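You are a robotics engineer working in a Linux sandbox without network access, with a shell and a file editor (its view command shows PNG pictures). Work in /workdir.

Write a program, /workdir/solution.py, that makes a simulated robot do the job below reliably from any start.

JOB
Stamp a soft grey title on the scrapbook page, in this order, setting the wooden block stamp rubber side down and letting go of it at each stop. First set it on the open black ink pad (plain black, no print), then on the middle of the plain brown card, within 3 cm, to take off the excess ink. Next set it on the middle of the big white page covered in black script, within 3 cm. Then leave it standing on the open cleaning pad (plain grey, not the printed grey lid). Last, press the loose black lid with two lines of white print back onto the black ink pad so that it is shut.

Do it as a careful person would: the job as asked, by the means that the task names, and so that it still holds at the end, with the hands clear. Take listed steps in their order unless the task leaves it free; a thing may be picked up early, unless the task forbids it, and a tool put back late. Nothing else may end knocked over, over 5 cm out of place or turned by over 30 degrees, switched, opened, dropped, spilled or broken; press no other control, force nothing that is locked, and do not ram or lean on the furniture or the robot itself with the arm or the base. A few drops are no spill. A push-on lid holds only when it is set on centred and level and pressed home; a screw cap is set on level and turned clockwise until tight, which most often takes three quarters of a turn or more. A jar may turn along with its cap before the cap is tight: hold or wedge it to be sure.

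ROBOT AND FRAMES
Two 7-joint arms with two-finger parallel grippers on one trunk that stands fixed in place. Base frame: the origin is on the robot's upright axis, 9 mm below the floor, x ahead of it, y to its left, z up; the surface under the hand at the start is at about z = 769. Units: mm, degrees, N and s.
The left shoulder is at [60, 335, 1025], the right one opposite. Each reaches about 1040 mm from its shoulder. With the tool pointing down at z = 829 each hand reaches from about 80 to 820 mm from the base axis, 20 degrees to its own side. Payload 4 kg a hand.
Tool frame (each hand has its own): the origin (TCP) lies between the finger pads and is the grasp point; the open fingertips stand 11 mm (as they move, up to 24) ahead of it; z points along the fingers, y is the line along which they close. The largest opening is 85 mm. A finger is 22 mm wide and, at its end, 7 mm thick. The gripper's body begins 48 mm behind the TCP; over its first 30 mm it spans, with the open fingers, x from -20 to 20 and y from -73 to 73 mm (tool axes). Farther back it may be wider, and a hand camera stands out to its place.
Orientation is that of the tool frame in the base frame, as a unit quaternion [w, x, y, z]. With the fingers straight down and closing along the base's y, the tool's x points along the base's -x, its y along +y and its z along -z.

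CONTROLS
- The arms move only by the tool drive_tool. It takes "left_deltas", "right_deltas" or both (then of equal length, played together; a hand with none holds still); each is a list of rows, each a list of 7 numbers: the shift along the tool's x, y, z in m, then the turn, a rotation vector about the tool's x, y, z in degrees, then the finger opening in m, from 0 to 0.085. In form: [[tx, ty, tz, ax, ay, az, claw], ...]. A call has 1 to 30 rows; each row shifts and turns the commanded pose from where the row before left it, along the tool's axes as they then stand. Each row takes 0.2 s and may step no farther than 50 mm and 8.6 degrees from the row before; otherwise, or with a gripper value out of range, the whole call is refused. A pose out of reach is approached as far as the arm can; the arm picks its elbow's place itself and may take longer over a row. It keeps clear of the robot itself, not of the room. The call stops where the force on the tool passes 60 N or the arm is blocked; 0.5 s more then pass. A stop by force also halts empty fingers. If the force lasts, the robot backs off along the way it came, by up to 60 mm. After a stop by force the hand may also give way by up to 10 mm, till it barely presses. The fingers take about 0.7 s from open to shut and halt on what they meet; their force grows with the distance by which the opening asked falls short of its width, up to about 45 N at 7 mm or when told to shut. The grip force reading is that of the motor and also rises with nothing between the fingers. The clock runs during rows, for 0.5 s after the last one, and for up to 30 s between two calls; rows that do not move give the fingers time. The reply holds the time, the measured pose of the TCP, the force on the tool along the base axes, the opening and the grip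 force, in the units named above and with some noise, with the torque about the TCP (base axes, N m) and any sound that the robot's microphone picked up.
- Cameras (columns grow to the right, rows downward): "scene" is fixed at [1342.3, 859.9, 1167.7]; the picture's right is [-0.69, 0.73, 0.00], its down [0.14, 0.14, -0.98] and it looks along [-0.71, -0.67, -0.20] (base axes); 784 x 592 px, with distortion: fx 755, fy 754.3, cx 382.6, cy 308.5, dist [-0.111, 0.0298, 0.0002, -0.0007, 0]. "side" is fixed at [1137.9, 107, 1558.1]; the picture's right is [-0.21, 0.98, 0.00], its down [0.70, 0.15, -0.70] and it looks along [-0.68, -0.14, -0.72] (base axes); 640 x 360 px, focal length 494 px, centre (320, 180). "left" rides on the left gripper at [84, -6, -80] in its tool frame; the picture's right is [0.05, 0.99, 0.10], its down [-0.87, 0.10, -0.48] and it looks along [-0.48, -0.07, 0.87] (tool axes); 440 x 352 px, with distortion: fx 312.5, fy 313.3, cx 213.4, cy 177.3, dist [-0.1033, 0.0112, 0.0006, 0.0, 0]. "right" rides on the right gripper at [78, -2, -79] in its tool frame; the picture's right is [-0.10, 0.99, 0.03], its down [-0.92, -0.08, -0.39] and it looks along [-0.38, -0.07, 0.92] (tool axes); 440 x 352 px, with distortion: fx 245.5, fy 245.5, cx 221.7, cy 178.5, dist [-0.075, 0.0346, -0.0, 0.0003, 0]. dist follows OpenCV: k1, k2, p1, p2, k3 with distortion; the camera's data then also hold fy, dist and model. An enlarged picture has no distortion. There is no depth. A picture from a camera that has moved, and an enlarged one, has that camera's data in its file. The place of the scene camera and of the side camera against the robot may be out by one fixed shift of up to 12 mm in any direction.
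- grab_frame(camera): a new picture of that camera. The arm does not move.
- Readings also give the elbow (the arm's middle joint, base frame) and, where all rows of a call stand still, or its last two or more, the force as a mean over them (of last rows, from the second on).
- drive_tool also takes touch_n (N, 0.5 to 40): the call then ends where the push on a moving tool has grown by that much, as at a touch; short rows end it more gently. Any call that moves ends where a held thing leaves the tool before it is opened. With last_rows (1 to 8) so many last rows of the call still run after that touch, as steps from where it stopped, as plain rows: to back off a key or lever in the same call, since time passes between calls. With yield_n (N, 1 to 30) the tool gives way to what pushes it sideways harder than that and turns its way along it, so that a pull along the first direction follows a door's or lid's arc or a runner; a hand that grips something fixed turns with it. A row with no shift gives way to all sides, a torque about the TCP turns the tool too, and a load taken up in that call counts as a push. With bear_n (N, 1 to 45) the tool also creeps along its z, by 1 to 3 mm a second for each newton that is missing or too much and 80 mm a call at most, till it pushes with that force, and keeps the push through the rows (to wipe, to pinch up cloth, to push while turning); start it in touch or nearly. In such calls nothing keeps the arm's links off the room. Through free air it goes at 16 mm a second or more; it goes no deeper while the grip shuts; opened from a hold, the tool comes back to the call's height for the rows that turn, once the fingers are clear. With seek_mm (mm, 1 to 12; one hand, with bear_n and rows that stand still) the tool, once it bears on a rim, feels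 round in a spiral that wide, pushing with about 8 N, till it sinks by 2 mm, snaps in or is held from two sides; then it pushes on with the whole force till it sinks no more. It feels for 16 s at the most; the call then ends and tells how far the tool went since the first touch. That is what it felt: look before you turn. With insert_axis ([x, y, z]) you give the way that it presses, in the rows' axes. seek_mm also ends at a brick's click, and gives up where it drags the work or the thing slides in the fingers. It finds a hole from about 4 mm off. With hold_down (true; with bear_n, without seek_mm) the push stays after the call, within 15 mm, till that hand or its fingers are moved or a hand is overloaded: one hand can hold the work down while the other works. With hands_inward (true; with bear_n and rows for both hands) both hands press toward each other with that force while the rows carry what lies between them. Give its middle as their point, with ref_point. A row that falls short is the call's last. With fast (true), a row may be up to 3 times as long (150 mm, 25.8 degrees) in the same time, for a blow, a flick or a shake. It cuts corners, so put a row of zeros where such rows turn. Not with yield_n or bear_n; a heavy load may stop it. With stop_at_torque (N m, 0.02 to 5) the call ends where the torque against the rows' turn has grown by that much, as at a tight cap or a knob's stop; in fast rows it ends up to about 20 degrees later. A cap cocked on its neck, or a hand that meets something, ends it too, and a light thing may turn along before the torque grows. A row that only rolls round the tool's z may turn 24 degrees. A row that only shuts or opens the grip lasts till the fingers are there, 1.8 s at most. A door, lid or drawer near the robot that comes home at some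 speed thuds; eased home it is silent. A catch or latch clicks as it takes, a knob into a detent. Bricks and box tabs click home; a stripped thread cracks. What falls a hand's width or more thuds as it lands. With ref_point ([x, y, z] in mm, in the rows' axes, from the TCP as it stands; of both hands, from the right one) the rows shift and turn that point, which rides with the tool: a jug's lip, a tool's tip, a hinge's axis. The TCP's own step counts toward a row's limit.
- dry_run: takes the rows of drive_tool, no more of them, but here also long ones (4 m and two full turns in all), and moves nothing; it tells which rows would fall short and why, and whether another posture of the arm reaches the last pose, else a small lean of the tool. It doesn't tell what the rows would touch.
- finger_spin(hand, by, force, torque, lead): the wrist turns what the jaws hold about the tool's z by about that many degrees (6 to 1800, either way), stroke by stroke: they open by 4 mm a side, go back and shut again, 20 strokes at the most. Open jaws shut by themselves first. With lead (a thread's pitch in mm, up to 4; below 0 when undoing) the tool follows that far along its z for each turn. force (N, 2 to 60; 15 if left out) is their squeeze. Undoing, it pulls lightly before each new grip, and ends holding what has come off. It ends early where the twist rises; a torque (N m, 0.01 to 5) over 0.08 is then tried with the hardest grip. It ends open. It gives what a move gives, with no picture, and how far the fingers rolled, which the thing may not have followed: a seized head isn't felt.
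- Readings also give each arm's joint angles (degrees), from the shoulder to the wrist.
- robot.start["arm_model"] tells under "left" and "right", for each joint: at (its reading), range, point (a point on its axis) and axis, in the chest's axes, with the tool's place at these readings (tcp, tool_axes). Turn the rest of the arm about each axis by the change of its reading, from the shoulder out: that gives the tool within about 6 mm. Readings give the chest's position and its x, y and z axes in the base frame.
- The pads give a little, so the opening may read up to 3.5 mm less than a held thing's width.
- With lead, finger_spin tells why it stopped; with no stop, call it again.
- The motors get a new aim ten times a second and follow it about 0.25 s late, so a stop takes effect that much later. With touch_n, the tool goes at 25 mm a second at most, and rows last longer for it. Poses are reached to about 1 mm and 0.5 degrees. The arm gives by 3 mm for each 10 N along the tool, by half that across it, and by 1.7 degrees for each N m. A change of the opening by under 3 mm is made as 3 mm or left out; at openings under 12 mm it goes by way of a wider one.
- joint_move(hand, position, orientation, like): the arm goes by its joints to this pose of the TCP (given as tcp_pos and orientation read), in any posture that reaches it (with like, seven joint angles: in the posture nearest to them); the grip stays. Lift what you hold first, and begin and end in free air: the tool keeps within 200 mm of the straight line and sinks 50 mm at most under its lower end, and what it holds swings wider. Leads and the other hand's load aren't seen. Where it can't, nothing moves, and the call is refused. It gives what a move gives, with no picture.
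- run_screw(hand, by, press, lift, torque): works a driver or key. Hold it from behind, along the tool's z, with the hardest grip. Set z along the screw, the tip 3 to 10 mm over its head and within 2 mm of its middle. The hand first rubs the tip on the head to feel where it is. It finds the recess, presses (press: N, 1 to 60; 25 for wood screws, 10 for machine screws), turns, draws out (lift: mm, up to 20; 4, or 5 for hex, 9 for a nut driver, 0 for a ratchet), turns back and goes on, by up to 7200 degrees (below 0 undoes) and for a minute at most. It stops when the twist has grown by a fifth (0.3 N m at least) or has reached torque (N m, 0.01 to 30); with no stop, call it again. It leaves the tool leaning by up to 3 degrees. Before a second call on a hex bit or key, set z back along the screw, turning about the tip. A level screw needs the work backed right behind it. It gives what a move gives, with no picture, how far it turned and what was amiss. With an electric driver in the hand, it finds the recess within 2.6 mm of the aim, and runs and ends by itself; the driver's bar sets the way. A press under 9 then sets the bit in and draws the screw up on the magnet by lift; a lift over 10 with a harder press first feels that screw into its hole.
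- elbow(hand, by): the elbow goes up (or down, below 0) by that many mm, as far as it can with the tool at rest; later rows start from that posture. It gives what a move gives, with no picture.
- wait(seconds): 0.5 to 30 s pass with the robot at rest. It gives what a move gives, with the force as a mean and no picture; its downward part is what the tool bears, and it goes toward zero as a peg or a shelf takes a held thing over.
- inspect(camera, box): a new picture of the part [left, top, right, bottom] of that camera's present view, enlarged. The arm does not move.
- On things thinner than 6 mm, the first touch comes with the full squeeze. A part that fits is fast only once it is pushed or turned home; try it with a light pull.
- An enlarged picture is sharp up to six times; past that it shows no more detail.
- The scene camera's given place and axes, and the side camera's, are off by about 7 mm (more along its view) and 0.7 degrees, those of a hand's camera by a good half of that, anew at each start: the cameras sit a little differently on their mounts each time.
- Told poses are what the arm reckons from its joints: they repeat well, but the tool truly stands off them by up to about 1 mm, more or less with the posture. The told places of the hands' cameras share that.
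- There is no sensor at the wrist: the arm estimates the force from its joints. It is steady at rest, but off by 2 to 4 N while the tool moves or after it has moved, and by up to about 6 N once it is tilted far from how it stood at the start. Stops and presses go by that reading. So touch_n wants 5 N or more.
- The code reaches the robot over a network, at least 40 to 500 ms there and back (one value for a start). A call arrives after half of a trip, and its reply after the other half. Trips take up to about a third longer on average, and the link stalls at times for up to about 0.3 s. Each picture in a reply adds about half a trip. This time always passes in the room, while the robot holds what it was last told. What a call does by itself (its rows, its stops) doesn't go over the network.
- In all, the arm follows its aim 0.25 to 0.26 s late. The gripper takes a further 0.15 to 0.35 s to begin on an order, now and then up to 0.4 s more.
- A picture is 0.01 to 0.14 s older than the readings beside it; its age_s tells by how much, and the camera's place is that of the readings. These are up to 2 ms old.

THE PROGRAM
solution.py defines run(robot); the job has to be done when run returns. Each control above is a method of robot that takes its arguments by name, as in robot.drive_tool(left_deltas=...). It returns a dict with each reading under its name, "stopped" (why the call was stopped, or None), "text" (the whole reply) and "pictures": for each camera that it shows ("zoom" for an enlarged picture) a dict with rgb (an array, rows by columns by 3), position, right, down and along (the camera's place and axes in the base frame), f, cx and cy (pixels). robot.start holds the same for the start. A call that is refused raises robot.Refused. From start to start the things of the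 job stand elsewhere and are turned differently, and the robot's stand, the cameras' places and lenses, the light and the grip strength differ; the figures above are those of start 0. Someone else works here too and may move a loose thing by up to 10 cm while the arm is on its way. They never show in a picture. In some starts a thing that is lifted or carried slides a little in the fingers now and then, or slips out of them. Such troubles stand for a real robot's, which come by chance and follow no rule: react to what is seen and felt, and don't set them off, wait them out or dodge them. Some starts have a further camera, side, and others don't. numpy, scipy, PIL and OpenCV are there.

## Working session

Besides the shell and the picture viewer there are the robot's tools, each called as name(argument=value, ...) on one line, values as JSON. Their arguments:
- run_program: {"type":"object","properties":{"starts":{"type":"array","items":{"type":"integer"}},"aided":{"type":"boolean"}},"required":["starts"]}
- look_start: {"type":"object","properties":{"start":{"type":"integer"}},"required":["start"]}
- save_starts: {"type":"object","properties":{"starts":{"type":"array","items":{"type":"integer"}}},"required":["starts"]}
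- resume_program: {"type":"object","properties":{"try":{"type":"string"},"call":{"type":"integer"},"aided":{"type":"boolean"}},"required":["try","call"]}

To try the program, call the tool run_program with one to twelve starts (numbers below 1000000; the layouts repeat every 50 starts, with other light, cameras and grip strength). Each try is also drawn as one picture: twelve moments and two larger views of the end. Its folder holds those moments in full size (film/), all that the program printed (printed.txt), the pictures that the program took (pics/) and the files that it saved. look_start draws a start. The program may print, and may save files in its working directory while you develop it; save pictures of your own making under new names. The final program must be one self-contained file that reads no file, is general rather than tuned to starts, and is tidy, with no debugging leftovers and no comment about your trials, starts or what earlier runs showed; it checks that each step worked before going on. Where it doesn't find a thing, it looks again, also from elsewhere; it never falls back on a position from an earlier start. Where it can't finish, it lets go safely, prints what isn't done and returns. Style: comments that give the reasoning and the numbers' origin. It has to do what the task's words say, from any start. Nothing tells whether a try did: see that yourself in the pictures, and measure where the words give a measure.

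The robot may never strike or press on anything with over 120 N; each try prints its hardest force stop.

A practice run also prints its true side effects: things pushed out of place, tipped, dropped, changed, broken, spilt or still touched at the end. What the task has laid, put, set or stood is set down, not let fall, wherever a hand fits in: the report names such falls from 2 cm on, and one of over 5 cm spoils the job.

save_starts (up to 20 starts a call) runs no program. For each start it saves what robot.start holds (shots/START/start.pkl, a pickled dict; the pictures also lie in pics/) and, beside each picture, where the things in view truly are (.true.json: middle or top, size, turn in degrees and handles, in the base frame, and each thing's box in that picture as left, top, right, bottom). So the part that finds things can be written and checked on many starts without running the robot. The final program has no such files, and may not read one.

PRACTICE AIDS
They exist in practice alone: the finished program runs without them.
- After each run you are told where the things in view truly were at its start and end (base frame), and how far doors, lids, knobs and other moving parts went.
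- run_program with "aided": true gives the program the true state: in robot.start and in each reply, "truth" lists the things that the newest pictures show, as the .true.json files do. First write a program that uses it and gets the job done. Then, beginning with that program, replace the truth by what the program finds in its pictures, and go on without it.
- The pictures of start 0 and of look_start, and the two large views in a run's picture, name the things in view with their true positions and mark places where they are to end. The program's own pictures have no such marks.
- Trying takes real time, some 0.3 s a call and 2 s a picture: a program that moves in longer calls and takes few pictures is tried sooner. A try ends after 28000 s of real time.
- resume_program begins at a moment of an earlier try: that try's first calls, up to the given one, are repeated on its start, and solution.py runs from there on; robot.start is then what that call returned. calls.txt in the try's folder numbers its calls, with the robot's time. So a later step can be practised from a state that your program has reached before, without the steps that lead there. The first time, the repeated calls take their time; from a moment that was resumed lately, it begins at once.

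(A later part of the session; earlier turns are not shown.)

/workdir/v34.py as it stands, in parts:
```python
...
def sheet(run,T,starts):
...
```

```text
truly, at the end (base frame, mm): road trip stamp middle [909.0, -98.0, 784.0], turned -162.0 degrees; black ink pad middle [566.0, 10.0, 765.0], turned 63.0 degrees; kraft card middle [464.0, -461.0, 759.0], its own corners [[411.0, -427.0, 759.0], [416.0, -503.0, 759.0], [517.0, -496.0, 759.0], [512.0, -420.0, 759.0]], 100% lying open; script scrapbook page middle [531.0, -242.0, 759.0], its own corners [[376.0, -92.0, 759.0], [381.0, -397.0, 759.0], [686.0, -392.0, 759.0], [681.0, -88.0, 759.0]], 100% lying open; stamp cleaning pad middle [909.0, -98.0, 765.0], turned -172.0 degrees; embossing crank middle [570.0, 353.0, 882.0], turned to 0.0 degrees (shut 0.0, open 1440.0); embossing folder's lid middle [462.0, 456.0, 797.0], turned to -0.0 degrees (shut 0.0, open 110.0); embossing folder middle [465.0, 457.0, 792.0], slid to 0.0 (shut 0.0, open 200.0); embossing machine middle [568.0, 459.0, 816.0], turned -89.0 degrees; coffee mug middle [621.0, -543.0, 806.0], turned -93.0 degrees; cream paper strip middle [505.0, -606.0, 772.0], its own corners [[429.0, -595.0, 772.0], [428.0, -612.0, 772.0], [581.0, -617.0, 772.0], [581.0, -600.0, 772.0]], 100% lying open; yellow honeycomb tag middle [449.0, -611.0, 773.0], its own corners [[446.0, -594.0, 772.0], [439.0, -627.0, 774.0], [456.0, -629.0, 774.0], [456.0, -594.0, 772.0]], 100% lying open; gear lever photo middle [507.0, -656.0, 776.0], its own corners [[430.0, -605.0, 779.0], [430.0, -707.0, 774.0], [583.0, -707.0, 774.0], [583.0, -606.0, 779.0]], 100% lying open; floral die cut middle [422.0, -620.0, 774.0], its own corners [[416.0, -598.0, 774.0], [410.0, -639.0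, 773.0], [429.0, -642.0, 774.0], [435.0, -600.0, 774.0]], 100% lying open; orange paper strip middle [445.0, -638.0, 774.0], its own corners [[398.0, -630.0, 775.0], [398.0, -641.0, 774.0], [492.0, -647.0, 773.0], [493.0, -636.0, 774.0]], 100% lying open; truck photo middle [504.0, -659.0, 776.0], its own corners [[428.0, -608.0, 778.0], [427.0, -709.0, 774.0], [579.0, -711.0, 774.0], [581.0, -610.0, 778.0]], 100% lying open
truly, parts that move: embossing crank turns from 0 (shut) to 1440 (open) degrees: 0 at the start, 0 to 0 on the way, 0 at the end; embossing folder's lid turns from 0 (shut) to 110 (open) degrees: -0 at the start, -0 to -0 on the way, -0 at the end; embossing folder slides from 0 (shut) to 200 (open) mm: 0 at the start, 0 to 0 on the way, 0 at the end; album cover turns from 0 (shut) to 180 (open) degrees: -0 at the start, -0 to -0 on the way, -0 at the end; paper pad's cover turns from 0 (shut) to 180 (open) degrees: -0 at the start, -0 to -0 on the way, -0 at the end; punch lever turns from 0 (shut) to 12 (open) degrees: -0 at the start, -0 to -0 on the way, -0 at the end
Done: finding the things.
Done: setting the stamp on the ink pad.
Done: setting the stamp on the brown card.
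Done: setting the stamp on the page.
Done: setting the stamp on the cleaning pad.
Done: checking the title.
Done: shutting the ink pad.
Done: checking that the stamp still stands on the cleaning pad.

start 4521: the program ran to its end; ended at 428 s after 260 calls; force stops 0; side effects: none; picture: runs/041_start4521/film.png
truly, at the start (base frame, mm): road trip stamp middle [583.0, -42.0, 778.0], turned -97.0 degrees; black ink pad middle [654.0, -46.0, 771.0], turned 77.0 degrees; kraft card middle [559.0, -479.0, 766.0], its own corners [[509.0, -440.0, 766.0], [508.0, -517.0, 766.0], [610.0, -517.0, 766.0], [610.0, -441.0, 766.0]], 100% lying open; script scrapbook page middle [642.0, -265.0, 766.0], its own corners [[498.0, -105.0, 766.0], [481.0, -409.0, 766.0], [786.0, -425.0, 766.0], [802.0, -121.0, 766.0]], 100% lying open; stamp cleaning pad middle [758.0, -260.0, 772.0], turned 144.0 degrees; mint card middle [537.0, 144.0, 766.0], its own corners [[486.0, 182.0, 766.0], [486.0, 106.0, 766.0], [587.0, 105.0, 766.0], [588.0, 181.0, 766.0]], 100% lying open; paper burnisher middle [534.0, 22.0, 768.0], turned 19.0 degrees; ink dauber middle [497.0, 311.0, 793.0], turned -93.0 degrees; glue stick cap middle [635.0, 316.0, 845.0], turned -109.0 degrees; coffee mug middle [710.0, -571.0, 812.0], turned -97.0 degrees; glue stick middle [635.0, 316.0, 806.0], turned -109.0 degrees; pink dotted paper middle [700.0, 153.0, 766.0], its own corners [[621.0, 225.0, 766.0], [628.0, 73.0, 766.0], [780.0, 80.0, 766.0], [773.0, 232.0, 766.0]], 100% lying open; green sprig paper middle [707.0, 160.0, 766.0], its own corners [[634.0, 240.0, 766.0], [628.0, 88.0, 766.0], [780.0, 81.0, 766.0], [786.0, 233.0, 766.0]], 100% lying open; long white offcut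 middle [375.0, -564.0, 764.0], its own corners [[371.0, -485.0, 764.0], [370.0, -643.0, 764.0], [379.0, -643.0, 764.0], [380.0, -485.0, 764.0]], 100% lying open; yellow honeycomb tag middle [534.0, -627.0, 780.0], its own corners [[533.0, -609.0, 779.0], [523.0, -642.0, 780.0], [540.0, -645.0, 780.0], [542.0, -611.0, 779.0]], 100% lying open; cream paper strip middle [590.0, -626.0, 779.0], its own corners [[515.0, -610.0, 779.0], [513.0, -627.0, 779.0], [665.0, -642.0, 779.0], [666.0, -625.0, 779.0]], 100% lying open
truly, at the end (base frame, mm): road trip stamp middle [756.0, -262.0, 791.0], turned 154.0 degrees; black ink pad middle [661.0, -43.0, 771.0], turned 77.0 degrees; kraft card middle [559.0, -478.0, 766.0], its own corners [[508.0, -440.0, 766.0], [508.0, -516.0, 766.0], [610.0, -517.0, 766.0], [610.0, -441.0, 766.0]], 100% lying open; script scrapbook page middle [642.0, -265.0, 766.0], its own corners [[498.0, -105.0, 766.0], [481.0, -409.0, 766.0], [786.0, -425.0, 766.0], [802.0, -121.0, 766.0]], 100% lying open; stamp cleaning pad middle [758.0, -260.0, 772.0], turned 144.0 degrees; floral die cut middle [507.0, -634.0, 780.0], its own corners [[501.0, -611.0, 780.0], [493.0, -652.0, 780.0], [512.0, -656.0, 780.0], [520.0, -615.0, 780.0]], 100% lying open; narrow paper strip middle [497.0, -630.0, 779.0], its own corners [[449.0, -615.0, 778.0], [447.0, -623.0, 778.0], [544.0, -646.0, 779.0], [546.0, -638.0, 779.0]], 100% lying open; yellow honeycomb tag middle [534.0, -627.0, 780.0], its own corners [[533.0, -609.0, 779.0], [523.0, -642.0, 780.0], [540.0, -645.0, 780.0], [542.0, -611.0, 779.0]], 100% lying open; embossing folder's lid middle [623.0, 435.0, 803.0], turned to -0.0 degrees (shut 0.0, open 110.0); sage flowered scrap middle [460.0, -640.0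, 778.0], its own corners [[444.0, -622.0, 777.0], [440.0, -654.0, 777.0], [475.0, -659.0, 778.0], [480.0, -627.0, 778.0]], 100% lying open; orange paper strip middle [528.0, -654.0, 780.0], its own corners [[482.0, -643.0, 781.0], [480.0, -654.0, 781.0], [575.0, -666.0, 780.0], [576.0, -655.0, 780.0]], 100% lying open; embossing folder middle [626.0, 436.0, 798.0], slid to 0.0 (shut 0.0, open 200.0); cream paper strip middle [590.0, -626.0, 779.0], its own corners [[515.0, -610.0, 779.0], [513.0, -627.0, 779.0], [665.0, -642.0, 779.0], [666.0, -625.0, 779.0]], 100% lying open; white square card middle [512.0, -673.0, 779.0], its own corners [[480.0, -629.0, 779.0], [468.0, -704.0, 778.0], [543.0, -716.0, 779.0], [555.0, -641.0, 779.0]], 100% lying open; kraft paper strip middle [471.0, -680.0, 780.0], its own corners [[469.0, -642.0, 781.0], [460.0, -717.0, 780.0], [472.0, -718.0, 780.0], [481.0, -644.0, 781.0]], 100% lying open; journaling card middle [521.0, -692.0, 780.0], its own corners [[475.0, -648.0, 781.0], [466.0, -724.0, 780.0], [566.0, -736.0, 779.0], [576.0, -661.0, 780.0]], 100% lying open
truly, parts that move: embossing folder's lid turns from 0 (shut) to 110 (open) degrees: -0 at the start, -0 to -0 on the way, -0 at the end; embossing folder slides from 0 (shut) to 200 (open) mm: 0 at the start, 0 to 0 on the way, 0 at the end; embossing crank turns from 0 (shut) to 1440 (open) degrees: 0 at the start, 0 to 0 on the way, 0 at the end; paper pad's cover turns from 0 (shut) to 180 (open) degrees: -0 at the start, -0 to -0 on the way, -0 at the end; album cover turns from 0 (shut) to 180 (open) degrees: -0 at the start, -0 to -0 on the way, -0 at the end
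Done: finding the things.
Done: setting the stamp on the ink pad.
Done: setting the stamp on the brown card.
Done: setting the stamp on the page.
Done: setting the stamp on the cleaning pad.
Done: checking the title.
Done: shutting the ink pad.
Done: checking that the stamp still stands on the cleaning pad.

start 5608: the program ran to its end; ended at 439 s after 259 calls; force stops 0; side effects: none; picture: runs/041_start5608/film.png
truly, at the start (base frame, mm): road trip stamp middle [523.0, -34.0, 769.0], turned 71.0 degrees; black ink pad middle [617.0, 1.0, 762.0], turned 111.0 degrees; kraft card middle [573.0, -453.0, 756.0], its own corners [[518.0, -421.0, 756.0], [528.0, -497.0, 756.0], [628.0, -484.0, 756.0], [618.0, -408.0, 756.0]], 100% lying open; script scrapbook page middle [625.0, -229.0, 756.0], its own corners [[460.0, -90.0, 756.0], [486.0, -394.0, 756.0], [790.0, -368.0, 756.0], [764.0, -65.0, 756.0]], 100% lying open; stamp cleaning pad middle [818.0, -253.0, 762.0], turned -54.0 degrees; glue stick cap middle [528.0, 320.0, 836.0], turned -58.0 degrees; glue stick middle [528.0, 320.0, 797.0], turned -58.0 degrees; mint card middle [464.0, 161.0, 756.0], its own corners [[409.0, 192.0, 756.0], [419.0, 116.0, 756.0], [520.0, 130.0, 756.0], [510.0, 205.0, 756.0]], 100% lying open; pink dotted paper middle [625.0, 193.0, 757.0], its own corners [[536.0, 254.0, 757.0], [564.0, 104.0, 757.0], [714.0, 132.0, 757.0], [686.0, 281.0, 757.0]], 100% lying open; green sprig paper middle [631.0, 201.0, 757.0], its own corners [[547.0, 270.0, 757.0], [562.0, 118.0, 757.0], [714.0, 132.0, 757.0], [699.0, 284.0, 757.0]], 100% lying open; yellow check paper middle [636.0, 209.0, 756.0], its own corners [[559.0, 285.0, 756.0], [560.0, 133.0,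 756.0], [713.0, 134.0, 756.0], [711.0, 286.0, 756.0]], 100% lying open; ink dauber middle [401.0, 321.0, 784.0], turned -85.0 degrees; paper burnisher middle [440.0, 59.0, 759.0], turned -40.0 degrees; embossing crank middle [658.0, 385.0, 879.0], turned to 0.0 degrees (shut 0.0, open 1440.0); blank gift tag middle [725.0, 347.0, 756.0], its own corners [[752.0, 372.0, 756.0], [684.0, 366.0, 756.0], [687.0, 321.0, 756.0], [756.0, 327.0, 756.0]], 100% lying open; embossing folder's lid middle [549.0, 487.0, 794.0], turned to -0.0 degrees (shut 0.0, open 110.0)
truly, at the end (base frame, mm): road trip stamp middle [819.0, -253.0, 781.0], turned -34.0 degrees; black ink pad middle [619.0, 6.0, 762.0], turned 110.0 degrees; kraft card middle [573.0, -452.0, 756.0], its own corners [[518.0, -421.0, 756.0], [527.0, -496.0, 756.0], [628.0, -484.0, 756.0], [619.0, -408.0, 756.0]], 100% lying open; script scrapbook page middle [625.0, -229.0, 756.0], its own corners [[460.0, -90.0, 756.0], [486.0, -394.0, 756.0], [790.0, -368.0, 756.0], [764.0, -65.0, 756.0]], 100% lying open; stamp cleaning pad middle [818.0, -253.0, 762.0], turned -54.0 degrees; embossing folder's lid middle [549.0, 487.0, 794.0], turned to -0.0 degrees (shut 0.0, open 110.0); embossing folder middle [553.0, 488.0, 789.0], slid to 0.0 (shut 0.0, open 200.0); embossing crank middle [658.0, 385.0, 879.0], turned to 0.0 degrees (shut 0.0, open 1440.0); narrow paper strip middle [532.0, -611.0, 769.0], its own corners [[482.0, -602.0, 768.0], [482.0, -611.0, 768.0], [581.0, -620.0, 770.0], [582.0, -612.0, 770.0]], 100% lying open; floral die cut middle [542.0, -613.0, 771.0], its own corners [[534.0, -592.0, 771.0], [532.0, -634.0, 770.0], [551.0, -635.0, 771.0], [553.0, -593.0, 771.0]], 100% lying open; black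 paper pennant middle [521.0, -630.0, 770.0], its own corners [[524.0, -616.0, 770.0], [513.0, -632.0, 770.0], [527.0, -636.0, 770.0], [524.0, -616.0, 770.0]], 100% lying open; yellow honeycomb tag middle [569.0, -603.0, 770.0], its own corners [[564.0, -586.0, 769.0], [560.0, -619.0, 771.0], [577.0, -620.0, 771.0], [574.0, -586.0, 769.0]], 100% lying open; sage flowered scrap middle [497.0, -626.0, 768.0], its own corners [[479.0, -610.0, 767.0], [479.0, -642.0, 767.0], [515.0, -642.0, 769.0], [515.0, -610.0, 769.0]], 100% lying open; black paper pennant middle [537.0, -632.0, 771.0], its own corners [[540.0, -618.0, 771.0], [529.0, -635.0, 771.0], [543.0, -638.0, 771.0], [540.0, -618.0, 771.0]], 100% lying open; orange paper strip middle [567.0, -630.0, 771.0], its own corners [[519.0, -626.0, 772.0], [519.0, -637.0, 771.0], [614.0, -635.0, 770.0], [614.0, -624.0, 771.0]], 100% lying open; glue stick cap middle [528.0, 320.0, 836.0], turned -58.0 degrees
truly, parts that move: embossing crank turns from 0 (shut) to 1440 (open) degrees: 0 at the start, 0 to 0 on the way, 0 at the end; embossing folder's lid turns from 0 (shut) to 110 (open) degrees: -0 at the start, -0 to -0 on the way, -0 at the end; embossing folder slides from 0 (shut) to 200 (open) mm: 0 at the start, 0 to 0 on the way, 0 at the end; paper pad's cover turns from 0 (shut) to 180 (open) degrees: -0 at the start, -0 to -0 on the way, -0 at the end; punch lever turns from 0 (shut) to 12 (open) degrees: -0 at the start, -0 to -0 on the way, -0 at the end
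Done: finding the things.
Done: setting the stamp on the ink pad.
Done: setting the stamp on the brown card.
Done: setting the stamp on the page.
Done: setting the stamp on the cleaning pad.
Done: checking the title.
Done: shutting the ink pad.
Done: checking that the stamp still stands on the cleaning pad.

start 6733: the program ran to its end; ended at 496 s after 292 calls; force stops 0; side effects: none; picture: runs/041_start6733/film.png
truly, at the start (base frame, mm): road trip stamp middle [635.0, -9.0, 771.0], turned -58.0 degrees; black ink pad middle [704.0, 37.0, 764.0], turned -56.0 degrees; kraft card middle [657.0, -436.0, 758.0], its own corners [[601.0, -407.0, 758.0], [613.0, -482.0, 758.0], [713.0, -466.0, 758.0], [701.0, -391.0, 758.0]], 100% lying open; script scrapbook page middle [702.0, -212.0, 758.0], its own corners [[533.0, -78.0, 758.0], [569.0, -381.0, 758.0], [871.0, -345.0, 758.0], [836.0, -43.0, 758.0]], 100% lying open; stamp cleaning pad middle [875.0, -312.0, 764.0], turned 52.0 degrees; glue stick cap middle [555.0, 332.0, 837.0], turned -58.0 degrees; mint card middle [530.0, 173.0, 758.0], its own corners [[473.0, 203.0, 758.0], [486.0, 128.0, 758.0], [586.0, 144.0, 758.0], [574.0, 219.0, 758.0]], 100% lying open; glue stick middle [555.0, 332.0, 798.0], turned -58.0 degrees; paper burnisher middle [522.0, 71.0, 761.0], turned 21.0 degrees; ink dauber middle [462.0, 332.0, 786.0], turned -84.0 degrees; pink dotted paper middle [690.0, 210.0, 759.0], its own corners [[599.0, 268.0, 759.0], [631.0, 119.0, 759.0], [780.0, 152.0, 759.0], [748.0, 301.0, 759.0]], 100% lying open; green sprig paper middle [695.0, 219.0, 758.0], its own corners [[609.0, 285.0, 758.0], [629.0, 133.0, 758.0], [780.0, 153.0, 758.0], [761.0, 304.0, 758.0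]], 100% lying open; yellow check paper middle [700.0, 227.0, 758.0], its own corners [[621.0, 300.0, 758.0], [627.0, 148.0, 758.0], [779.0, 154.0, 758.0], [773.0, 306.0, 758.0]], 100% lying open; embossing crank middle [718.0, 419.0, 881.0], turned to 0.0 degrees (shut 0.0, open 1440.0); embossing folder's lid middle [604.0, 516.0, 796.0], turned to -0.0 degrees (shut 0.0, open 110.0); embossing folder middle [608.0, 517.0, 791.0], slid to 0.0 (shut 0.0, open 200.0)
truly, at the end (base frame, mm): road trip stamp middle [875.0, -312.0, 783.0], turned -107.0 degrees; black ink pad middle [710.0, 36.0, 764.0], turned -56.0 degrees; kraft card middle [657.0, -436.0, 758.0], its own corners [[601.0, -407.0, 758.0], [613.0, -482.0, 758.0], [714.0, -466.0, 758.0], [701.0, -390.0, 758.0]], 100% lying open; script scrapbook page middle [702.0, -211.0, 758.0], its own corners [[534.0, -77.0, 758.0], [568.0, -380.0, 758.0], [871.0, -345.0, 758.0], [836.0, -43.0, 758.0]], 100% lying open; stamp cleaning pad middle [875.0, -312.0, 764.0], turned 52.0 degrees; embossing folder's lid middle [604.0, 516.0, 796.0], turned to -0.0 degrees (shut 0.0, open 110.0); embossing folder middle [608.0, 517.0, 791.0], slid to 0.0 (shut 0.0, open 200.0); long white offcut middle [490.0, -552.0, 756.0], its own corners [[472.0, -474.0, 756.0], [499.0, -630.0, 756.0], [508.0, -629.0, 756.0], [481.0, -473.0, 756.0]], 100% lying open; glue stick cap middle [555.0, 332.0, 837.0], turned -58.0 degrees; embossing crank middle [718.0, 419.0, 881.0], turned to 0.0 degrees (shut 0.0, open 1440.0); sage flowered scrap middle [586.0, -613.0, 769.0], its own corners [[568.0, -597.0, 768.0], [569.0, -629.0, 768.0], [605.0, -628.0, 770.0], [604.0, -596.0, 769.0]], 100% lying open; narrow paper strip middle [621.0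, -596.0, 770.0], its own corners [[571.0, -589.0, 769.0], [571.0, -597.0, 769.0], [671.0, -604.0, 770.0], [671.0, -595.0, 771.0]], 100% lying open; floral die cut middle [632.0, -598.0, 772.0], its own corners [[622.0, -577.0, 772.0], [622.0, -619.0, 771.0], [641.0, -619.0, 772.0], [642.0, -577.0, 772.0]], 100% lying open; kraft paper strip middle [604.0, -650.0, 772.0], its own corners [[596.0, -613.0, 772.0], [599.0, -688.0, 771.0], [611.0, -687.0, 771.0], [608.0, -612.0, 772.0]], 100% lying open; white paper tab middle [593.0, -658.0, 770.0], its own corners [[578.0, -654.0, 770.0], [579.0, -666.0, 770.0], [609.0, -663.0, 771.0], [608.0, -651.0, 771.0]], 100% lying open; yellow honeycomb tag middle [658.0, -586.0, 771.0], its own corners [[653.0, -570.0, 770.0], [649.0, -603.0, 772.0], [666.0, -603.0, 772.0], [662.0, -569.0, 770.0]], 100% lying open
truly, parts that move: embossing crank turns from 0 (shut) to 1440 (open) degrees: 0 at the start, 0 to 0 on the way, 0 at the end; embossing folder's lid turns from 0 (shut) to 110 (open) degrees: -0 at the start, -0 to -0 on the way, -0 at the end; embossing folder slides from 0 (shut) to 200 (open) mm: 0 at the start, 0 to 0 on the way, 0 at the end; paper pad's cover turns from 0 (shut) to 180 (open) degrees: -0 at the start, -0 to -0 on the way, -0 at the end; album cover turns from 0 (shut) to 180 (open) degrees: -0 at the start, -0 to -0 on the way, -0 at the end
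Done: finding the things.
Done: setting the stamp on the ink pad.
Done: setting the stamp on the brown card.
Trouble with the stamp: it slipped out of the fingers. Looking again.
Done: setting the stamp on the page.
Done: setting the stamp on the cleaning pad.
Done: checking the title.
Done: shutting the ink pad.
Done: checking that the stamp still stands on the cleaning pad.

start 7812: the program ran to its end; ended at 474 s after 260 calls; force stops 0; side effects: none; picture: runs/041_start7812/film.png
truly, at the start (base frame, mm): road trip stamp middle [697.0, -26.0, 781.0], turned 177.0 degrees; black ink pad middle [624.0, -91.0, 774.0], turned -39.0 degrees; kraft card middle [549.0, -539.0, 768.0], its own corners [[499.0, -499.0, 768.0], [498.0, -576.0, 768.0], [599.0, -578.0, 768.0], [601.0, -502.0, 768.0]], 100% lying open; script scrapbook page middle [635.0, -326.0, 768.0], its own corners [[493.0, -163.0, 768.0], [472.0, -467.0, 768.0], [776.0, -489.0, 768.0], [797.0, -184.0, 768.0]], 100% lying open; stamp cleaning pad middle [776.0, -235.0, 775.0], turned 150.0 degrees; glue stick cap middle [640.0, 250.0, 848.0], turned -50.0 degrees; embossing crank middle [676.0, 274.0, 891.0], turned to 0.0 degrees (shut 0.0, open 1440.0); ink dauber middle [499.0, 252.0, 796.0], turned -94.0 degrees; mint card middle [536.0, 84.0, 768.0], its own corners [[486.0, 123.0, 768.0], [484.0, 47.0, 768.0], [586.0, 45.0, 768.0], [588.0, 121.0, 768.0]], 100% lying open; glue stick middle [640.0, 250.0, 809.0], turned -50.0 degrees; paper burnisher middle [531.0, -11.0, 771.0], turned 22.0 degrees; pink dotted paper middle [700.0, 91.0, 769.0], its own corners [[622.0, 165.0, 769.0], [626.0, 12.0, 769.0], [778.0, 17.0, 769.0], [774.0, 169.0, 769.0]], 100%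 lying open; green sprig paper middle [707.0, 98.0, 769.0], its own corners [[635.0, 179.0, 769.0], [626.0, 27.0, 769.0], [778.0, 18.0, 769.0], [787.0, 170.0, 769.0]], 100% lying open; yellow check paper middle [713.0, 106.0, 768.0], its own corners [[649.0, 192.0, 768.0], [627.0, 42.0, 768.0], [778.0, 19.0, 768.0], [800.0, 170.0, 768.0]], 100% lying open; embossing folder's lid middle [580.0, 390.0, 806.0], turned to -0.0 degrees (shut 0.0, open 110.0); embossing folder middle [584.0, 390.0, 801.0], slid to 0.0 (shut 0.0, open 200.0)
truly, at the end (base frame, mm): road trip stamp middle [776.0, -235.0, 793.0], turned 150.0 degrees; black ink pad middle [630.0, -90.0, 774.0], turned -39.0 degrees; kraft card middle [550.0, -538.0, 768.0], its own corners [[500.0, -499.0, 768.0], [498.0, -575.0, 768.0], [600.0, -577.0, 768.0], [601.0, -501.0, 768.0]], 100% lying open; script scrapbook page middle [635.0, -326.0, 768.0], its own corners [[493.0, -163.0, 768.0], [472.0, -467.0, 768.0], [776.0, -489.0, 768.0], [797.0, -184.0, 768.0]], 100% lying open; stamp cleaning pad middle [776.0, -235.0, 775.0], turned 150.0 degrees; embossing folder's lid middle [580.0, 390.0, 806.0], turned to -0.0 degrees (shut 0.0, open 110.0); yellow honeycomb tag middle [522.0, -686.0, 782.0], its own corners [[521.0, -669.0, 782.0], [511.0, -701.0, 783.0], [527.0, -704.0, 783.0], [530.0, -670.0, 782.0]], 100% lying open; narrow paper strip middle [484.0, -689.0, 781.0], its own corners [[437.0, -672.0, 780.0], [435.0, -681.0, 780.0], [532.0, -705.0, 782.0], [534.0, -697.0, 782.0]], 100% lying open; floral die cut middle [494.0, -693.0, 783.0], its own corners [[489.0, -670.0, 783.0], [481.0, -711.0, 782.0], [499.0, -715.0, 783.0], [508.0, -674.0, 783.0]], 100% lying open; black paper pennant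 middle [470.0, -706.0, 782.0], its own corners [[475.0, -693.0, 782.0], [462.0, -707.0, 782.0], [475.0, -713.0, 782.0], [475.0, -693.0, 782.0]], 100% lying open; cream paper strip middle [577.0, -686.0, 781.0], its own corners [[503.0, -669.0, 781.0], [501.0, -685.0, 781.0], [652.0, -703.0, 781.0], [654.0, -686.0, 781.0]], 100% lying open; sage flowered scrap middle [448.0, -699.0, 780.0], its own corners [[432.0, -680.0, 779.0], [427.0, -711.0, 779.0], [463.0, -717.0, 781.0], [468.0, -686.0, 781.0]], 100% lying open; orange paper strip middle [516.0, -713.0, 783.0], its own corners [[469.0, -701.0, 784.0], [468.0, -712.0, 783.0], [562.0, -725.0, 782.0], [564.0, -715.0, 783.0]], 100% lying open; black paper pennant middle [448.0, -715.0, 782.0], its own corners [[453.0, -702.0, 782.0], [439.0, -717.0, 781.0], [453.0, -722.0, 782.0], [453.0, -702.0, 782.0]], 100% lying open; long white offcut middle [364.0, -621.0, 767.0], its own corners [[361.0, -542.0, 767.0], [358.0, -700.0, 767.0], [367.0, -700.0, 767.0], [370.0, -542.0, 767.0]], 100% lying open; white square card middle [499.0, -731.0, 782.0], its own corners [[468.0, -687.0, 782.0], [455.0, -762.0, 781.0], [530.0, -776.0, 782.0], [543.0, -701.0, 782.0]], 100% lying open
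truly, parts that move: embossing crank turns from 0 (shut) to 1440 (open) degrees: 0 at the start, 0 to 0 on the way, 0 at the end; embossing folder's lid turns from 0 (shut) to 110 (open) degrees: -0 at the start, -0 to -0 on the way, -0 at the end; embossing folder slides from 0 (shut) to 200 (open) mm: 0 at the start, 0 to 0 on the way, 0 at the end; paper pad's cover turns from 0 (shut) to 180 (open) degrees: -0 at the start, -0 to -0 on the way, -0 at the end; album cover turns from 0 (shut) to 180 (open) degrees: -0 at the start, -0 to -0 on the way, -0 at the end
Done: finding the things.
Done: setting the stamp on the ink pad.
Done: setting the stamp on the brown card.
Done: setting the stamp on the page.
Done: setting the stamp on the cleaning pad.
Done: checking the title.
Done: shutting the ink pad.
Done: checking that the stamp still stands on the cleaning pad.

start 8940: the program ran to its end; ended at 465 s after 261 calls; force stops 0; side effects: none; picture: runs/041_start8940/film.png
truly, at the start (base frame, mm): road trip stamp middle [524.0, 47.0, 775.0], turned -129.0 degrees; black ink pad middle [630.0, 4.0, 768.0], turned -105.0 degrees; kraft card middle [593.0, -423.0, 762.0], its own corners [[538.0, -392.0, 762.0], [547.0, -467.0, 762.0], [648.0, -455.0, 762.0], [639.0, -379.0, 762.0]], 100% lying open; script scrapbook page middle [646.0, -200.0, 762.0], its own corners [[482.0, -61.0, 762.0], [506.0, -364.0, 762.0], [810.0, -340.0, 762.0], [786.0, -36.0, 762.0]], 100% lying open; stamp cleaning pad middle [727.0, -48.0, 769.0], turned -166.0 degrees; glue stick cap middle [570.0, 367.0, 842.0], turned -29.0 degrees; mint card middle [487.0, 191.0, 762.0], its own corners [[432.0, 222.0, 762.0], [442.0, 146.0, 762.0], [543.0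, 159.0, 762.0], [533.0, 235.0, 762.0]], 100% lying open; paper burnisher middle [516.0, 108.0, 765.0], turned 6.0 degrees; embossing crank middle [653.0, 405.0, 885.0], turned to 0.0 degrees (shut 0.0, open 1440.0); glue stick middle [570.0, 367.0, 803.0], turned -29.0 degrees; ink dauber middle [425.0, 352.0, 790.0], turned -86.0 degrees; pink dotted paper middle [649.0, 222.0, 763.0], its own corners [[560.0, 283.0, 763.0], [587.0, 133.0, 763.0], [737.0, 160.0, 763.0], [710.0, 310.0, 763.0]], 100% lying open; green sprig paper middle [654.0, 230.0, 763.0], its own corners [[571.0, 299.0, 763.0], [585.0, 147.0, 763.0], [737.0, 161.0, 763.0], [723.0, 313.0, 763.0]], 100% lying open; yellow check paper middle [659.0, 238.0, 762.0], its own corners [[583.0, 314.0, 762.0], [583.0, 162.0, 762.0], [736.0, 163.0, 762.0], [735.0, 315.0, 762.0]], 100% lying open; embossing folder's lid middle [531.0, 492.0, 800.0], turned to -0.0 degrees (shut 0.0, open 110.0); embossing folder middle [534.0, 493.0, 795.0], slid to 0.0 (shut 0.0, open 200.0)
truly, at the end (base frame, mm): road trip stamp middle [727.0, -48.0, 787.0], turned -166.0 degrees; black ink pad middle [631.0, -2.0, 768.0], turned -105.0 degrees; kraft card middle [593.0, -422.0, 762.0], its own corners [[538.0, -390.0, 762.0], [547.0, -466.0, 762.0], [648.0, -454.0, 762.0], [639.0, -378.0, 762.0]], 100% lying open; script scrapbook page middle [646.0, -200.0, 762.0], its own corners [[482.0, -61.0, 762.0], [506.0, -364.0, 762.0], [810.0, -340.0, 762.0], [786.0, -36.0, 762.0]], 100% lying open; stamp cleaning pad middle [727.0, -48.0, 769.0], turned -166.0 degrees; embossing folder's lid middle [531.0, 492.0, 800.0], turned to -0.0 degrees (shut 0.0, open 110.0); embossing crank middle [653.0, 405.0, 885.0], turned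 to 0.0 degrees (shut 0.0, open 1440.0); embossing folder middle [534.0, 493.0, 795.0], slid to 0.0 (shut 0.0, open 200.0); glue stick cap middle [570.0, 367.0, 842.0], turned -29.0 degrees; sage flowered scrap middle [516.0, -596.0, 774.0], its own corners [[498.0, -580.0, 773.0], [498.0, -612.0, 773.0], [534.0, -613.0, 775.0], [534.0, -581.0, 775.0]], 100% lying open; narrow paper strip middle [551.0, -582.0, 775.0], its own corners [[502.0, -572.0, 774.0], [501.0, -581.0, 774.0], [600.0, -591.0, 776.0], [601.0, -583.0, 776.0]], 100% lying open; floral die cut middle [561.0, -584.0, 777.0], its own corners [[553.0, -562.0, 777.0], [551.0, -604.0, 776.0], [570.0, -605.0, 777.0], [572.0, -563.0, 777.0]], 100% lying open; embossing machine middle [636.0, 509.0, 819.0], turned -81.0 degrees; yellow honeycomb tag middle [588.0, -573.0, 776.0], its own corners [[584.0, -556.0, 775.0], [579.0, -590.0, 777.0], [596.0, -590.0, 777.0], [593.0, -556.0, 775.0]], 100% lying open; kraft paper strip middle [532.0, -635.0, 777.0], its own corners [[526.0, -597.0, 777.0], [526.0, -672.0, 776.0], [538.0, -672.0, 776.0], [538.0, -597.0, 777.0]], 100% lying open; orange paper strip middle [586.0, -601.0, 777.0], its own corners [[538.0, -596.0, 778.0], [538.0, -607.0, 777.0], [633.0, -606.0, 776.0], [633.0, -595.0, 777.0]], 100% lying open
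truly, parts that move: embossing crank turns from 0 (shut) to 1440 (open) degrees: 0 at the start, 0 to 0 on the way, 0 at the end; embossing folder's lid turns from 0 (shut) to 110 (open) degrees: -0 at the start, -0 to -0 on the way, -0 at the end; embossing folder slides from 0 (shut) to 200 (open) mm: 0 at the start, 0 to 0 on the way, 0 at the end; paper pad's cover turns from 0 (shut) to 180 (open) degrees: -0 at the start, -0 to -0 on the way, -0 at the end; punch lever turns from 0 (shut) to 12 (open) degrees: -0 at the start, -0 to -0 on the way, -0 at the end; album cover turns from 0 (shut) to 180 (open) degrees: -0 at the start, -0 to -0 on the way, -0 at the end
Done: finding the things.
Done: setting the stamp on the ink pad.
Done: setting the stamp on the brown card.
Done: setting the stamp on the page.
Done: setting the stamp on the cleaning pad.
Done: checking the title.
Done: shutting the ink pad.
Done: checking that the stamp still stands on the cleaning pad.

start 9027: the program ran to its end; ended at 470 s after 298 calls; force stops 0; side effects: none; picture: runs/041_start9027/film.png
truly, at the start (base frame, mm): road trip stamp middle [575.0, -69.0, 767.0], turned -59.0 degrees; black ink pad middle [667.0, -25.0, 760.0], turned -100.0 degrees; kraft card middle [505.0, -515.0, 754.0], its own corners [[455.0, -475.0, 754.0], [452.0, -551.0, 754.0], [554.0, -555.0, 754.0], [557.0, -479.0, 754.0]], 100% lying open; script scrapbook page middle [594.0, -304.0, 754.0], its own corners [[455.0, -139.0, 754.0], [429.0, -443.0, 754.0], [732.0, -469.0, 754.0], [758.0, -165.0, 754.0]], 100% lying open; stamp cleaning pad middle [782.0, -175.0, 760.0], turned 119.0 degrees; glue stick cap middle [623.0, 238.0, 834.0], turned -132.0 degrees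; mint card middle [501.0, 108.0, 754.0], its own corners [[452.0, 148.0, 754.0], [449.0, 71.0, 754.0], [551.0, 67.0, 754.0], [553.0, 144.0, 754.0]], 100% lying open; glue stick middle [623.0, 238.0, 794.0], turned -132.0 degrees; paper burnisher middle [480.0, 1.0, 757.0], turned 33.0 degrees; embossing crank middle [701.0, 294.0, 877.0], turned to 0.0 degrees (shut 0.0, open 1440.0); pink dotted paper middle [665.0, 112.0, 755.0], its own corners [[588.0, 187.0, 755.0], [590.0, 34.0, 755.0], [743.0, 36.0, 755.0], [740.0, 189.0, 755.0]], 100% lying open; green sprig paper middle [672.0, 119.0, 755.0], its own corners [[602.0, 201.0, 755.0], [590.0, 49.0, 754.0], [742.0, 37.0, 755.0], [754.0, 189.0, 755.0]], 100% lying open; yellow check paper middle [679.0, 126.0, 754.0], its own corners [[616.0, 214.0, 754.0], [591.0, 63.0, 754.0], [742.0, 39.0, 754.0], [766.0, 189.0, 754.0]], 100% lying open; ink dauber middle [466.0, 276.0, 782.0], turned -95.0 degrees; black ink pad lid middle [775.0, -78.0, 758.0], turned -95.0 degrees; journaling pen middle [789.0, -435.0, 758.0], turned -127.0 degrees
truly, at the end (base frame, mm): road trip stamp middle [783.0, -176.0, 779.0], turned 139.0 degrees; black ink pad middle [671.0, -23.0, 760.0], turned -100.0 degrees; kraft card middle [505.0, -515.0, 754.0], its own corners [[455.0, -475.0, 754.0], [452.0, -552.0, 754.0], [554.0, -556.0, 754.0], [557.0, -479.0, 754.0]], 100% lying open; script scrapbook page middle [594.0, -304.0, 754.0], its own corners [[455.0, -139.0, 754.0], [429.0, -443.0, 754.0], [732.0, -469.0, 754.0], [758.0, -165.0, 754.0]], 100% lying open; stamp cleaning pad middle [782.0, -175.0, 760.0], turned 120.0 degrees; embossing folder's lid middle [607.0, 410.0, 792.0], turned to -0.0 degrees (shut 0.0, open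 110.0); yellow honeycomb tag middle [475.0, -663.0, 767.0], its own corners [[474.0, -645.0, 766.0], [463.0, -678.0, 767.0], [480.0, -681.0, 767.0], [483.0, -647.0, 766.0]], 100% lying open; cream paper strip middle [530.0, -663.0, 766.0], its own corners [[456.0, -645.0, 766.0], [454.0, -662.0, 766.0], [605.0, -682.0, 766.0], [607.0, -665.0, 766.0]], 100% lying open; coffee mug middle [652.0, -612.0, 800.0], turned -99.0 degrees; embossing folder middle [610.0, 410.0, 787.0], slid to 0.0 (shut 0.0, open 200.0); floral die cut middle [447.0, -669.0, 767.0], its own corners [[442.0, -646.0, 767.0], [433.0, -687.0, 767.0], [452.0, -691.0, 767.0], [461.0, -650.0, 767.0]], 100% lying open; narrow paper strip middle [437.0, -665.0, 765.0], its own corners [[390.0, -647.0, 764.0], [388.0, -656.0, 764.0], [484.0, -682.0, 766.0], [486.0, -674.0, 766.0]], 100% lying open; orange paper strip middle [468.0, -690.0, 767.0], its own corners [[422.0, -677.0, 768.0], [420.0, -688.0, 768.0], [514.0, -703.0, 767.0], [516.0, -692.0, 767.0]], 100% lying open; sage flowered scrap middle [400.0, -674.0, 764.0], its own corners [[385.0, -655.0, 764.0], [380.0, -686.0, 764.0], [415.0, -693.0, 765.0], [421.0, -661.0, 765.0]], 100% lying open; gear lever photo middle [527.0, -713.0, 770.0], its own corners [[456.0, -655.0, 772.0], [446.0, -756.0, 768.0], [598.0, -772.0, 768.0], [608.0, -671.0, 772.0]], 100% lying open; truck photo middle [524.0, -716.0, 769.0], its own corners [[454.0, -658.0, 772.0], [443.0, -758.0, 767.0], [594.0, -775.0, 767.0], [605.0, -674.0, 772.0]], 100% lying open
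truly, parts that move: embossing crank turns from 0 (shut) to 1440 (open) degrees: 0 at the start, 0 to 0 on the way, 0 at the end; embossing folder's lid turns from 0 (shut) to 110 (open) degrees: -0 at the start, -0 to -0 on the way, -0 at the end; embossing folder slides from 0 (shut) to 200 (open) mm: 0 at the start, 0 to 0 on the way, 0 at the end; paper pad's cover turns from 0 (shut) to 180 (open) degrees: -0 at the start, -0 to -0 on the way, -0 at the end
Done: finding the things.
Trouble with the stamp: the fingers missed the stamp. Looking again.
Done: setting the stamp on the ink pad.
Trouble with the stamp: it slipped out of the fingers. Looking again.
Done: setting the stamp on the brown card.
Done: setting the stamp on the page.
Done: setting the stamp on the cleaning pad.
Done: checking the title.
Done: shutting the ink pad.
Done: checking that the stamp still stands on the cleaning pad.

start 10149: the program ran to its end; ended at 397 s after 257 calls; force stops 0; side effects: none; picture: runs/041_start10149/film.png
truly, at the start (base frame, mm): road trip stamp middle [524.0, 19.0, 773.0], turned -148.0 degrees; black ink pad middle [637.0, -6.0, 766.0], turned 0.0 degrees; kraft card middle [567.0, -456.0, 760.0], its own corners [[514.0, -422.0, 760.0], [520.0, -498.0, 760.0], [621.0, -490.0, 760.0], [615.0, -414.0, 760.0]], 100% lying open; script scrapbook page middle [632.0, -236.0, 760.0], its own corners [[475.0, -88.0, 760.0], [484.0, -393.0, 760.0], [789.0, -384.0, 760.0], [780.0, -79.0, 760.0]], 100% lying open; stamp cleaning pad middle [790.0, -142.0, 766.0], turned -168.0 degrees; glue stick cap middle [582.0, 316.0, 840.0], turned -64.0 degrees; glue stick middle [582.0, 316.0, 801.0], turned -64.0 degrees; mint card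 middle [493.0, 162.0, 760.0], its own corners [[440.0, 196.0, 760.0], [445.0, 120.0, 760.0], [547.0, 128.0, 760.0], [541.0, 204.0, 760.0]], 100% lying open; ink dauber middle [439.0, 326.0, 788.0], turned -89.0 degrees; embossing crank middle [693.0, 356.0, 883.0], turned to 0.0 degrees (shut 0.0, open 1440.0); paper burnisher middle [517.0, 78.0, 763.0], turned 3.0 degrees; pink dotted paper middle [656.0, 185.0, 761.0], its own corners [[570.0, 251.0, 761.0], [590.0, 100.0, 761.0], [741.0, 119.0, 761.0], [722.0, 270.0, 761.0]], 100% lying open; green sprig paper middle [662.0, 193.0, 761.0], its own corners [[582.0, 266.0, 761.0], [588.0, 114.0, 761.0], [741.0, 120.0, 761.0], [735.0, 272.0, 761.0]], 100% lying open; yellow check paper middle [667.0, 201.0, 760.0], its own corners [[595.0, 281.0, 760.0], [588.0, 129.0, 760.0], [740.0, 122.0, 760.0], [747.0, 274.0, 760.0]], 100% lying open; embossing folder's lid middle [585.0, 460.0, 798.0], turned to -0.0 degrees (shut 0.0, open 110.0); embossing folder middle [588.0, 461.0, 793.0], slid to 0.0 (shut 0.0, open 200.0)
truly, at the end (base frame, mm): road trip stamp middle [791.0, -141.0, 785.0], turned -168.0 degrees; black ink pad middle [641.0, -3.0, 766.0], turned 1.0 degrees; kraft card middle [567.0, -456.0, 760.0], its own corners [[514.0, -421.0, 760.0], [519.0, -497.0, 760.0], [621.0, -490.0, 760.0], [615.0, -414.0, 760.0]], 100% lying open; script scrapbook page middle [632.0, -236.0, 760.0], its own corners [[475.0, -88.0, 760.0], [484.0, -393.0, 760.0], [789.0, -384.0, 760.0], [780.0, -79.0, 760.0]], 100% lying open; stamp cleaning pad middle [790.0, -142.0, 766.0], turned -168.0 degrees; embossing folder's lid middle [585.0, 460.0, 798.0], turned to -0.0 degrees (shut 0.0, open 110.0); embossing folder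 middle [588.0, 461.0, 793.0], slid to 0.0 (shut 0.0, open 200.0); narrow paper strip middle [517.0, -612.0, 772.0], its own corners [[469.0, -600.0, 771.0], [467.0, -609.0, 770.0], [566.0, -624.0, 772.0], [567.0, -616.0, 772.0]], 100% lying open; floral die cut middle [528.0, -615.0, 773.0], its own corners [[521.0, -593.0, 773.0], [516.0, -635.0, 773.0], [535.0, -637.0, 773.0], [540.0, -595.0, 773.0]], 100% lying open; yellow honeycomb tag middle [555.0, -606.0, 773.0], its own corners [[552.0, -588.0, 772.0], [545.0, -622.0, 773.0], [562.0, -623.0, 773.0], [561.0, -589.0, 772.0]], 100% lying open; sage flowered scrap middle [482.0, -625.0, 771.0], its own corners [[465.0, -608.0, 770.0], [463.0, -640.0, 770.0], [499.0, -642.0, 771.0], [501.0, -610.0, 771.0]], 100% lying open; orange paper strip middle [551.0, -633.0, 774.0], its own corners [[504.0, -626.0, 774.0], [503.0, -637.0, 774.0], [598.0, -641.0, 773.0], [599.0, -630.0, 773.0]], 100% lying open; white square card middle [536.0, -653.0, 772.0], its own corners [[501.0, -612.0, 772.0], [495.0, -688.0, 771.0], [571.0, -694.0, 772.0], [577.0, -618.0, 773.0]], 100% lying open; kraft paper strip middle [495.0, -664.0, 773.0], its own corners [[491.0, -627.0, 773.0], [488.0, -701.0, 773.0], [500.0, -702.0, 773.0], [503.0, -627.0, 773.0]], 100% lying open; cream paper strip middle [610.0, -600.0, 772.0], its own corners [[534.0, -591.0, 772.0], [533.0, -607.0, 772.0], [686.0, -610.0, 772.0], [686.0, -593.0, 772.0]], 100% lying open; white paper tab middle [484.0, -672.0, 772.0], its own corners [[469.0, -666.0, 772.0], [469.0, -678.0, 772.0], [499.0, -678.0, 772.0], [499.0, -666.0, 772.0]], 100% lying open
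truly, parts that move: embossing crank turns from 0 (shut) to 1440 (open) degrees: 0 at the start, 0 to 0 on the way, 0 at the end; embossing folder's lid turns from 0 (shut) to 110 (open) degrees: -0 at the start, -0 to -0 on the way, -0 at the end; embossing folder slides from 0 (shut) to 200 (open) mm: 0 at the start, 0 to 0 on the way, 0 at the end; album cover turns from 0 (shut) to 180 (open) degrees: -0 at the start, -0 to -0 on the way, -0 at the end; paper pad's cover turns from 0 (shut) to 180 (open) degrees: -0 at the start, -0 to -0 on the way, -0 at the end; punch lever turns from 0 (shut) to 12 (open) degrees: -0 at the start, -0 to -0 on the way, -0 at the end
Done: finding the things.
Done: setting the stamp on the ink pad.
Done: setting the stamp on the brown card.
Done: setting the stamp on the page.
Done: setting the stamp on the cleaning pad.
Done: checking the title.
Done: shutting the ink pad.
Done: checking that the stamp still stands on the cleaning pad.
```

```bash
cd /workdir && cat > v41.py <<'E'
import v34,cv2
T={1036:[(798,-73),(918,444),(836,230),(456,74),(800,-70),763],
2203:[(643,8),(549,-436),(610,-215),(699,-241),(647,4),768],
3417:[(563,14),(464,-461),(531,-242),(909,-98),(566,10),759],
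4521:[(654,-46),(559,-478),(642,-265),(758,-260),(661,-43),766],
5608:[(617,1),(573,-452),(625,-229),(818,-253),(619,6),756],
6733:[(704,37),(657,-436),(702,-211),(875,-312),(710,36),758],
7812:[(624,-91),(550,-538),(635,-326),(776,-235),(630,-90),768],
8940:[(630,4),(593,-422),(646,-200),(727,-48),(631,-2),762],
9027:[(667,-25),(505,-515),(594,-304),(782,-175),(671,-23),754],
10149:[(637,-6),(567,-456),(632,-236),(790,-142),(641,-3),760]}
S=list(T); cv2.imwrite('o.png',v34.sheet('041',T,S[:5])); cv2.imwrite('o2.png',v34.sheet('041',T,S[5:]))
E
python3 v41.py; cmp solution.py runs/041_start1036/solution.py && cmp main.py solution.py && echo same; grep -niE "open\(['\"]|pickle|truth|start [0-9]|debug|TODO" solution.py
```

```text
same
```

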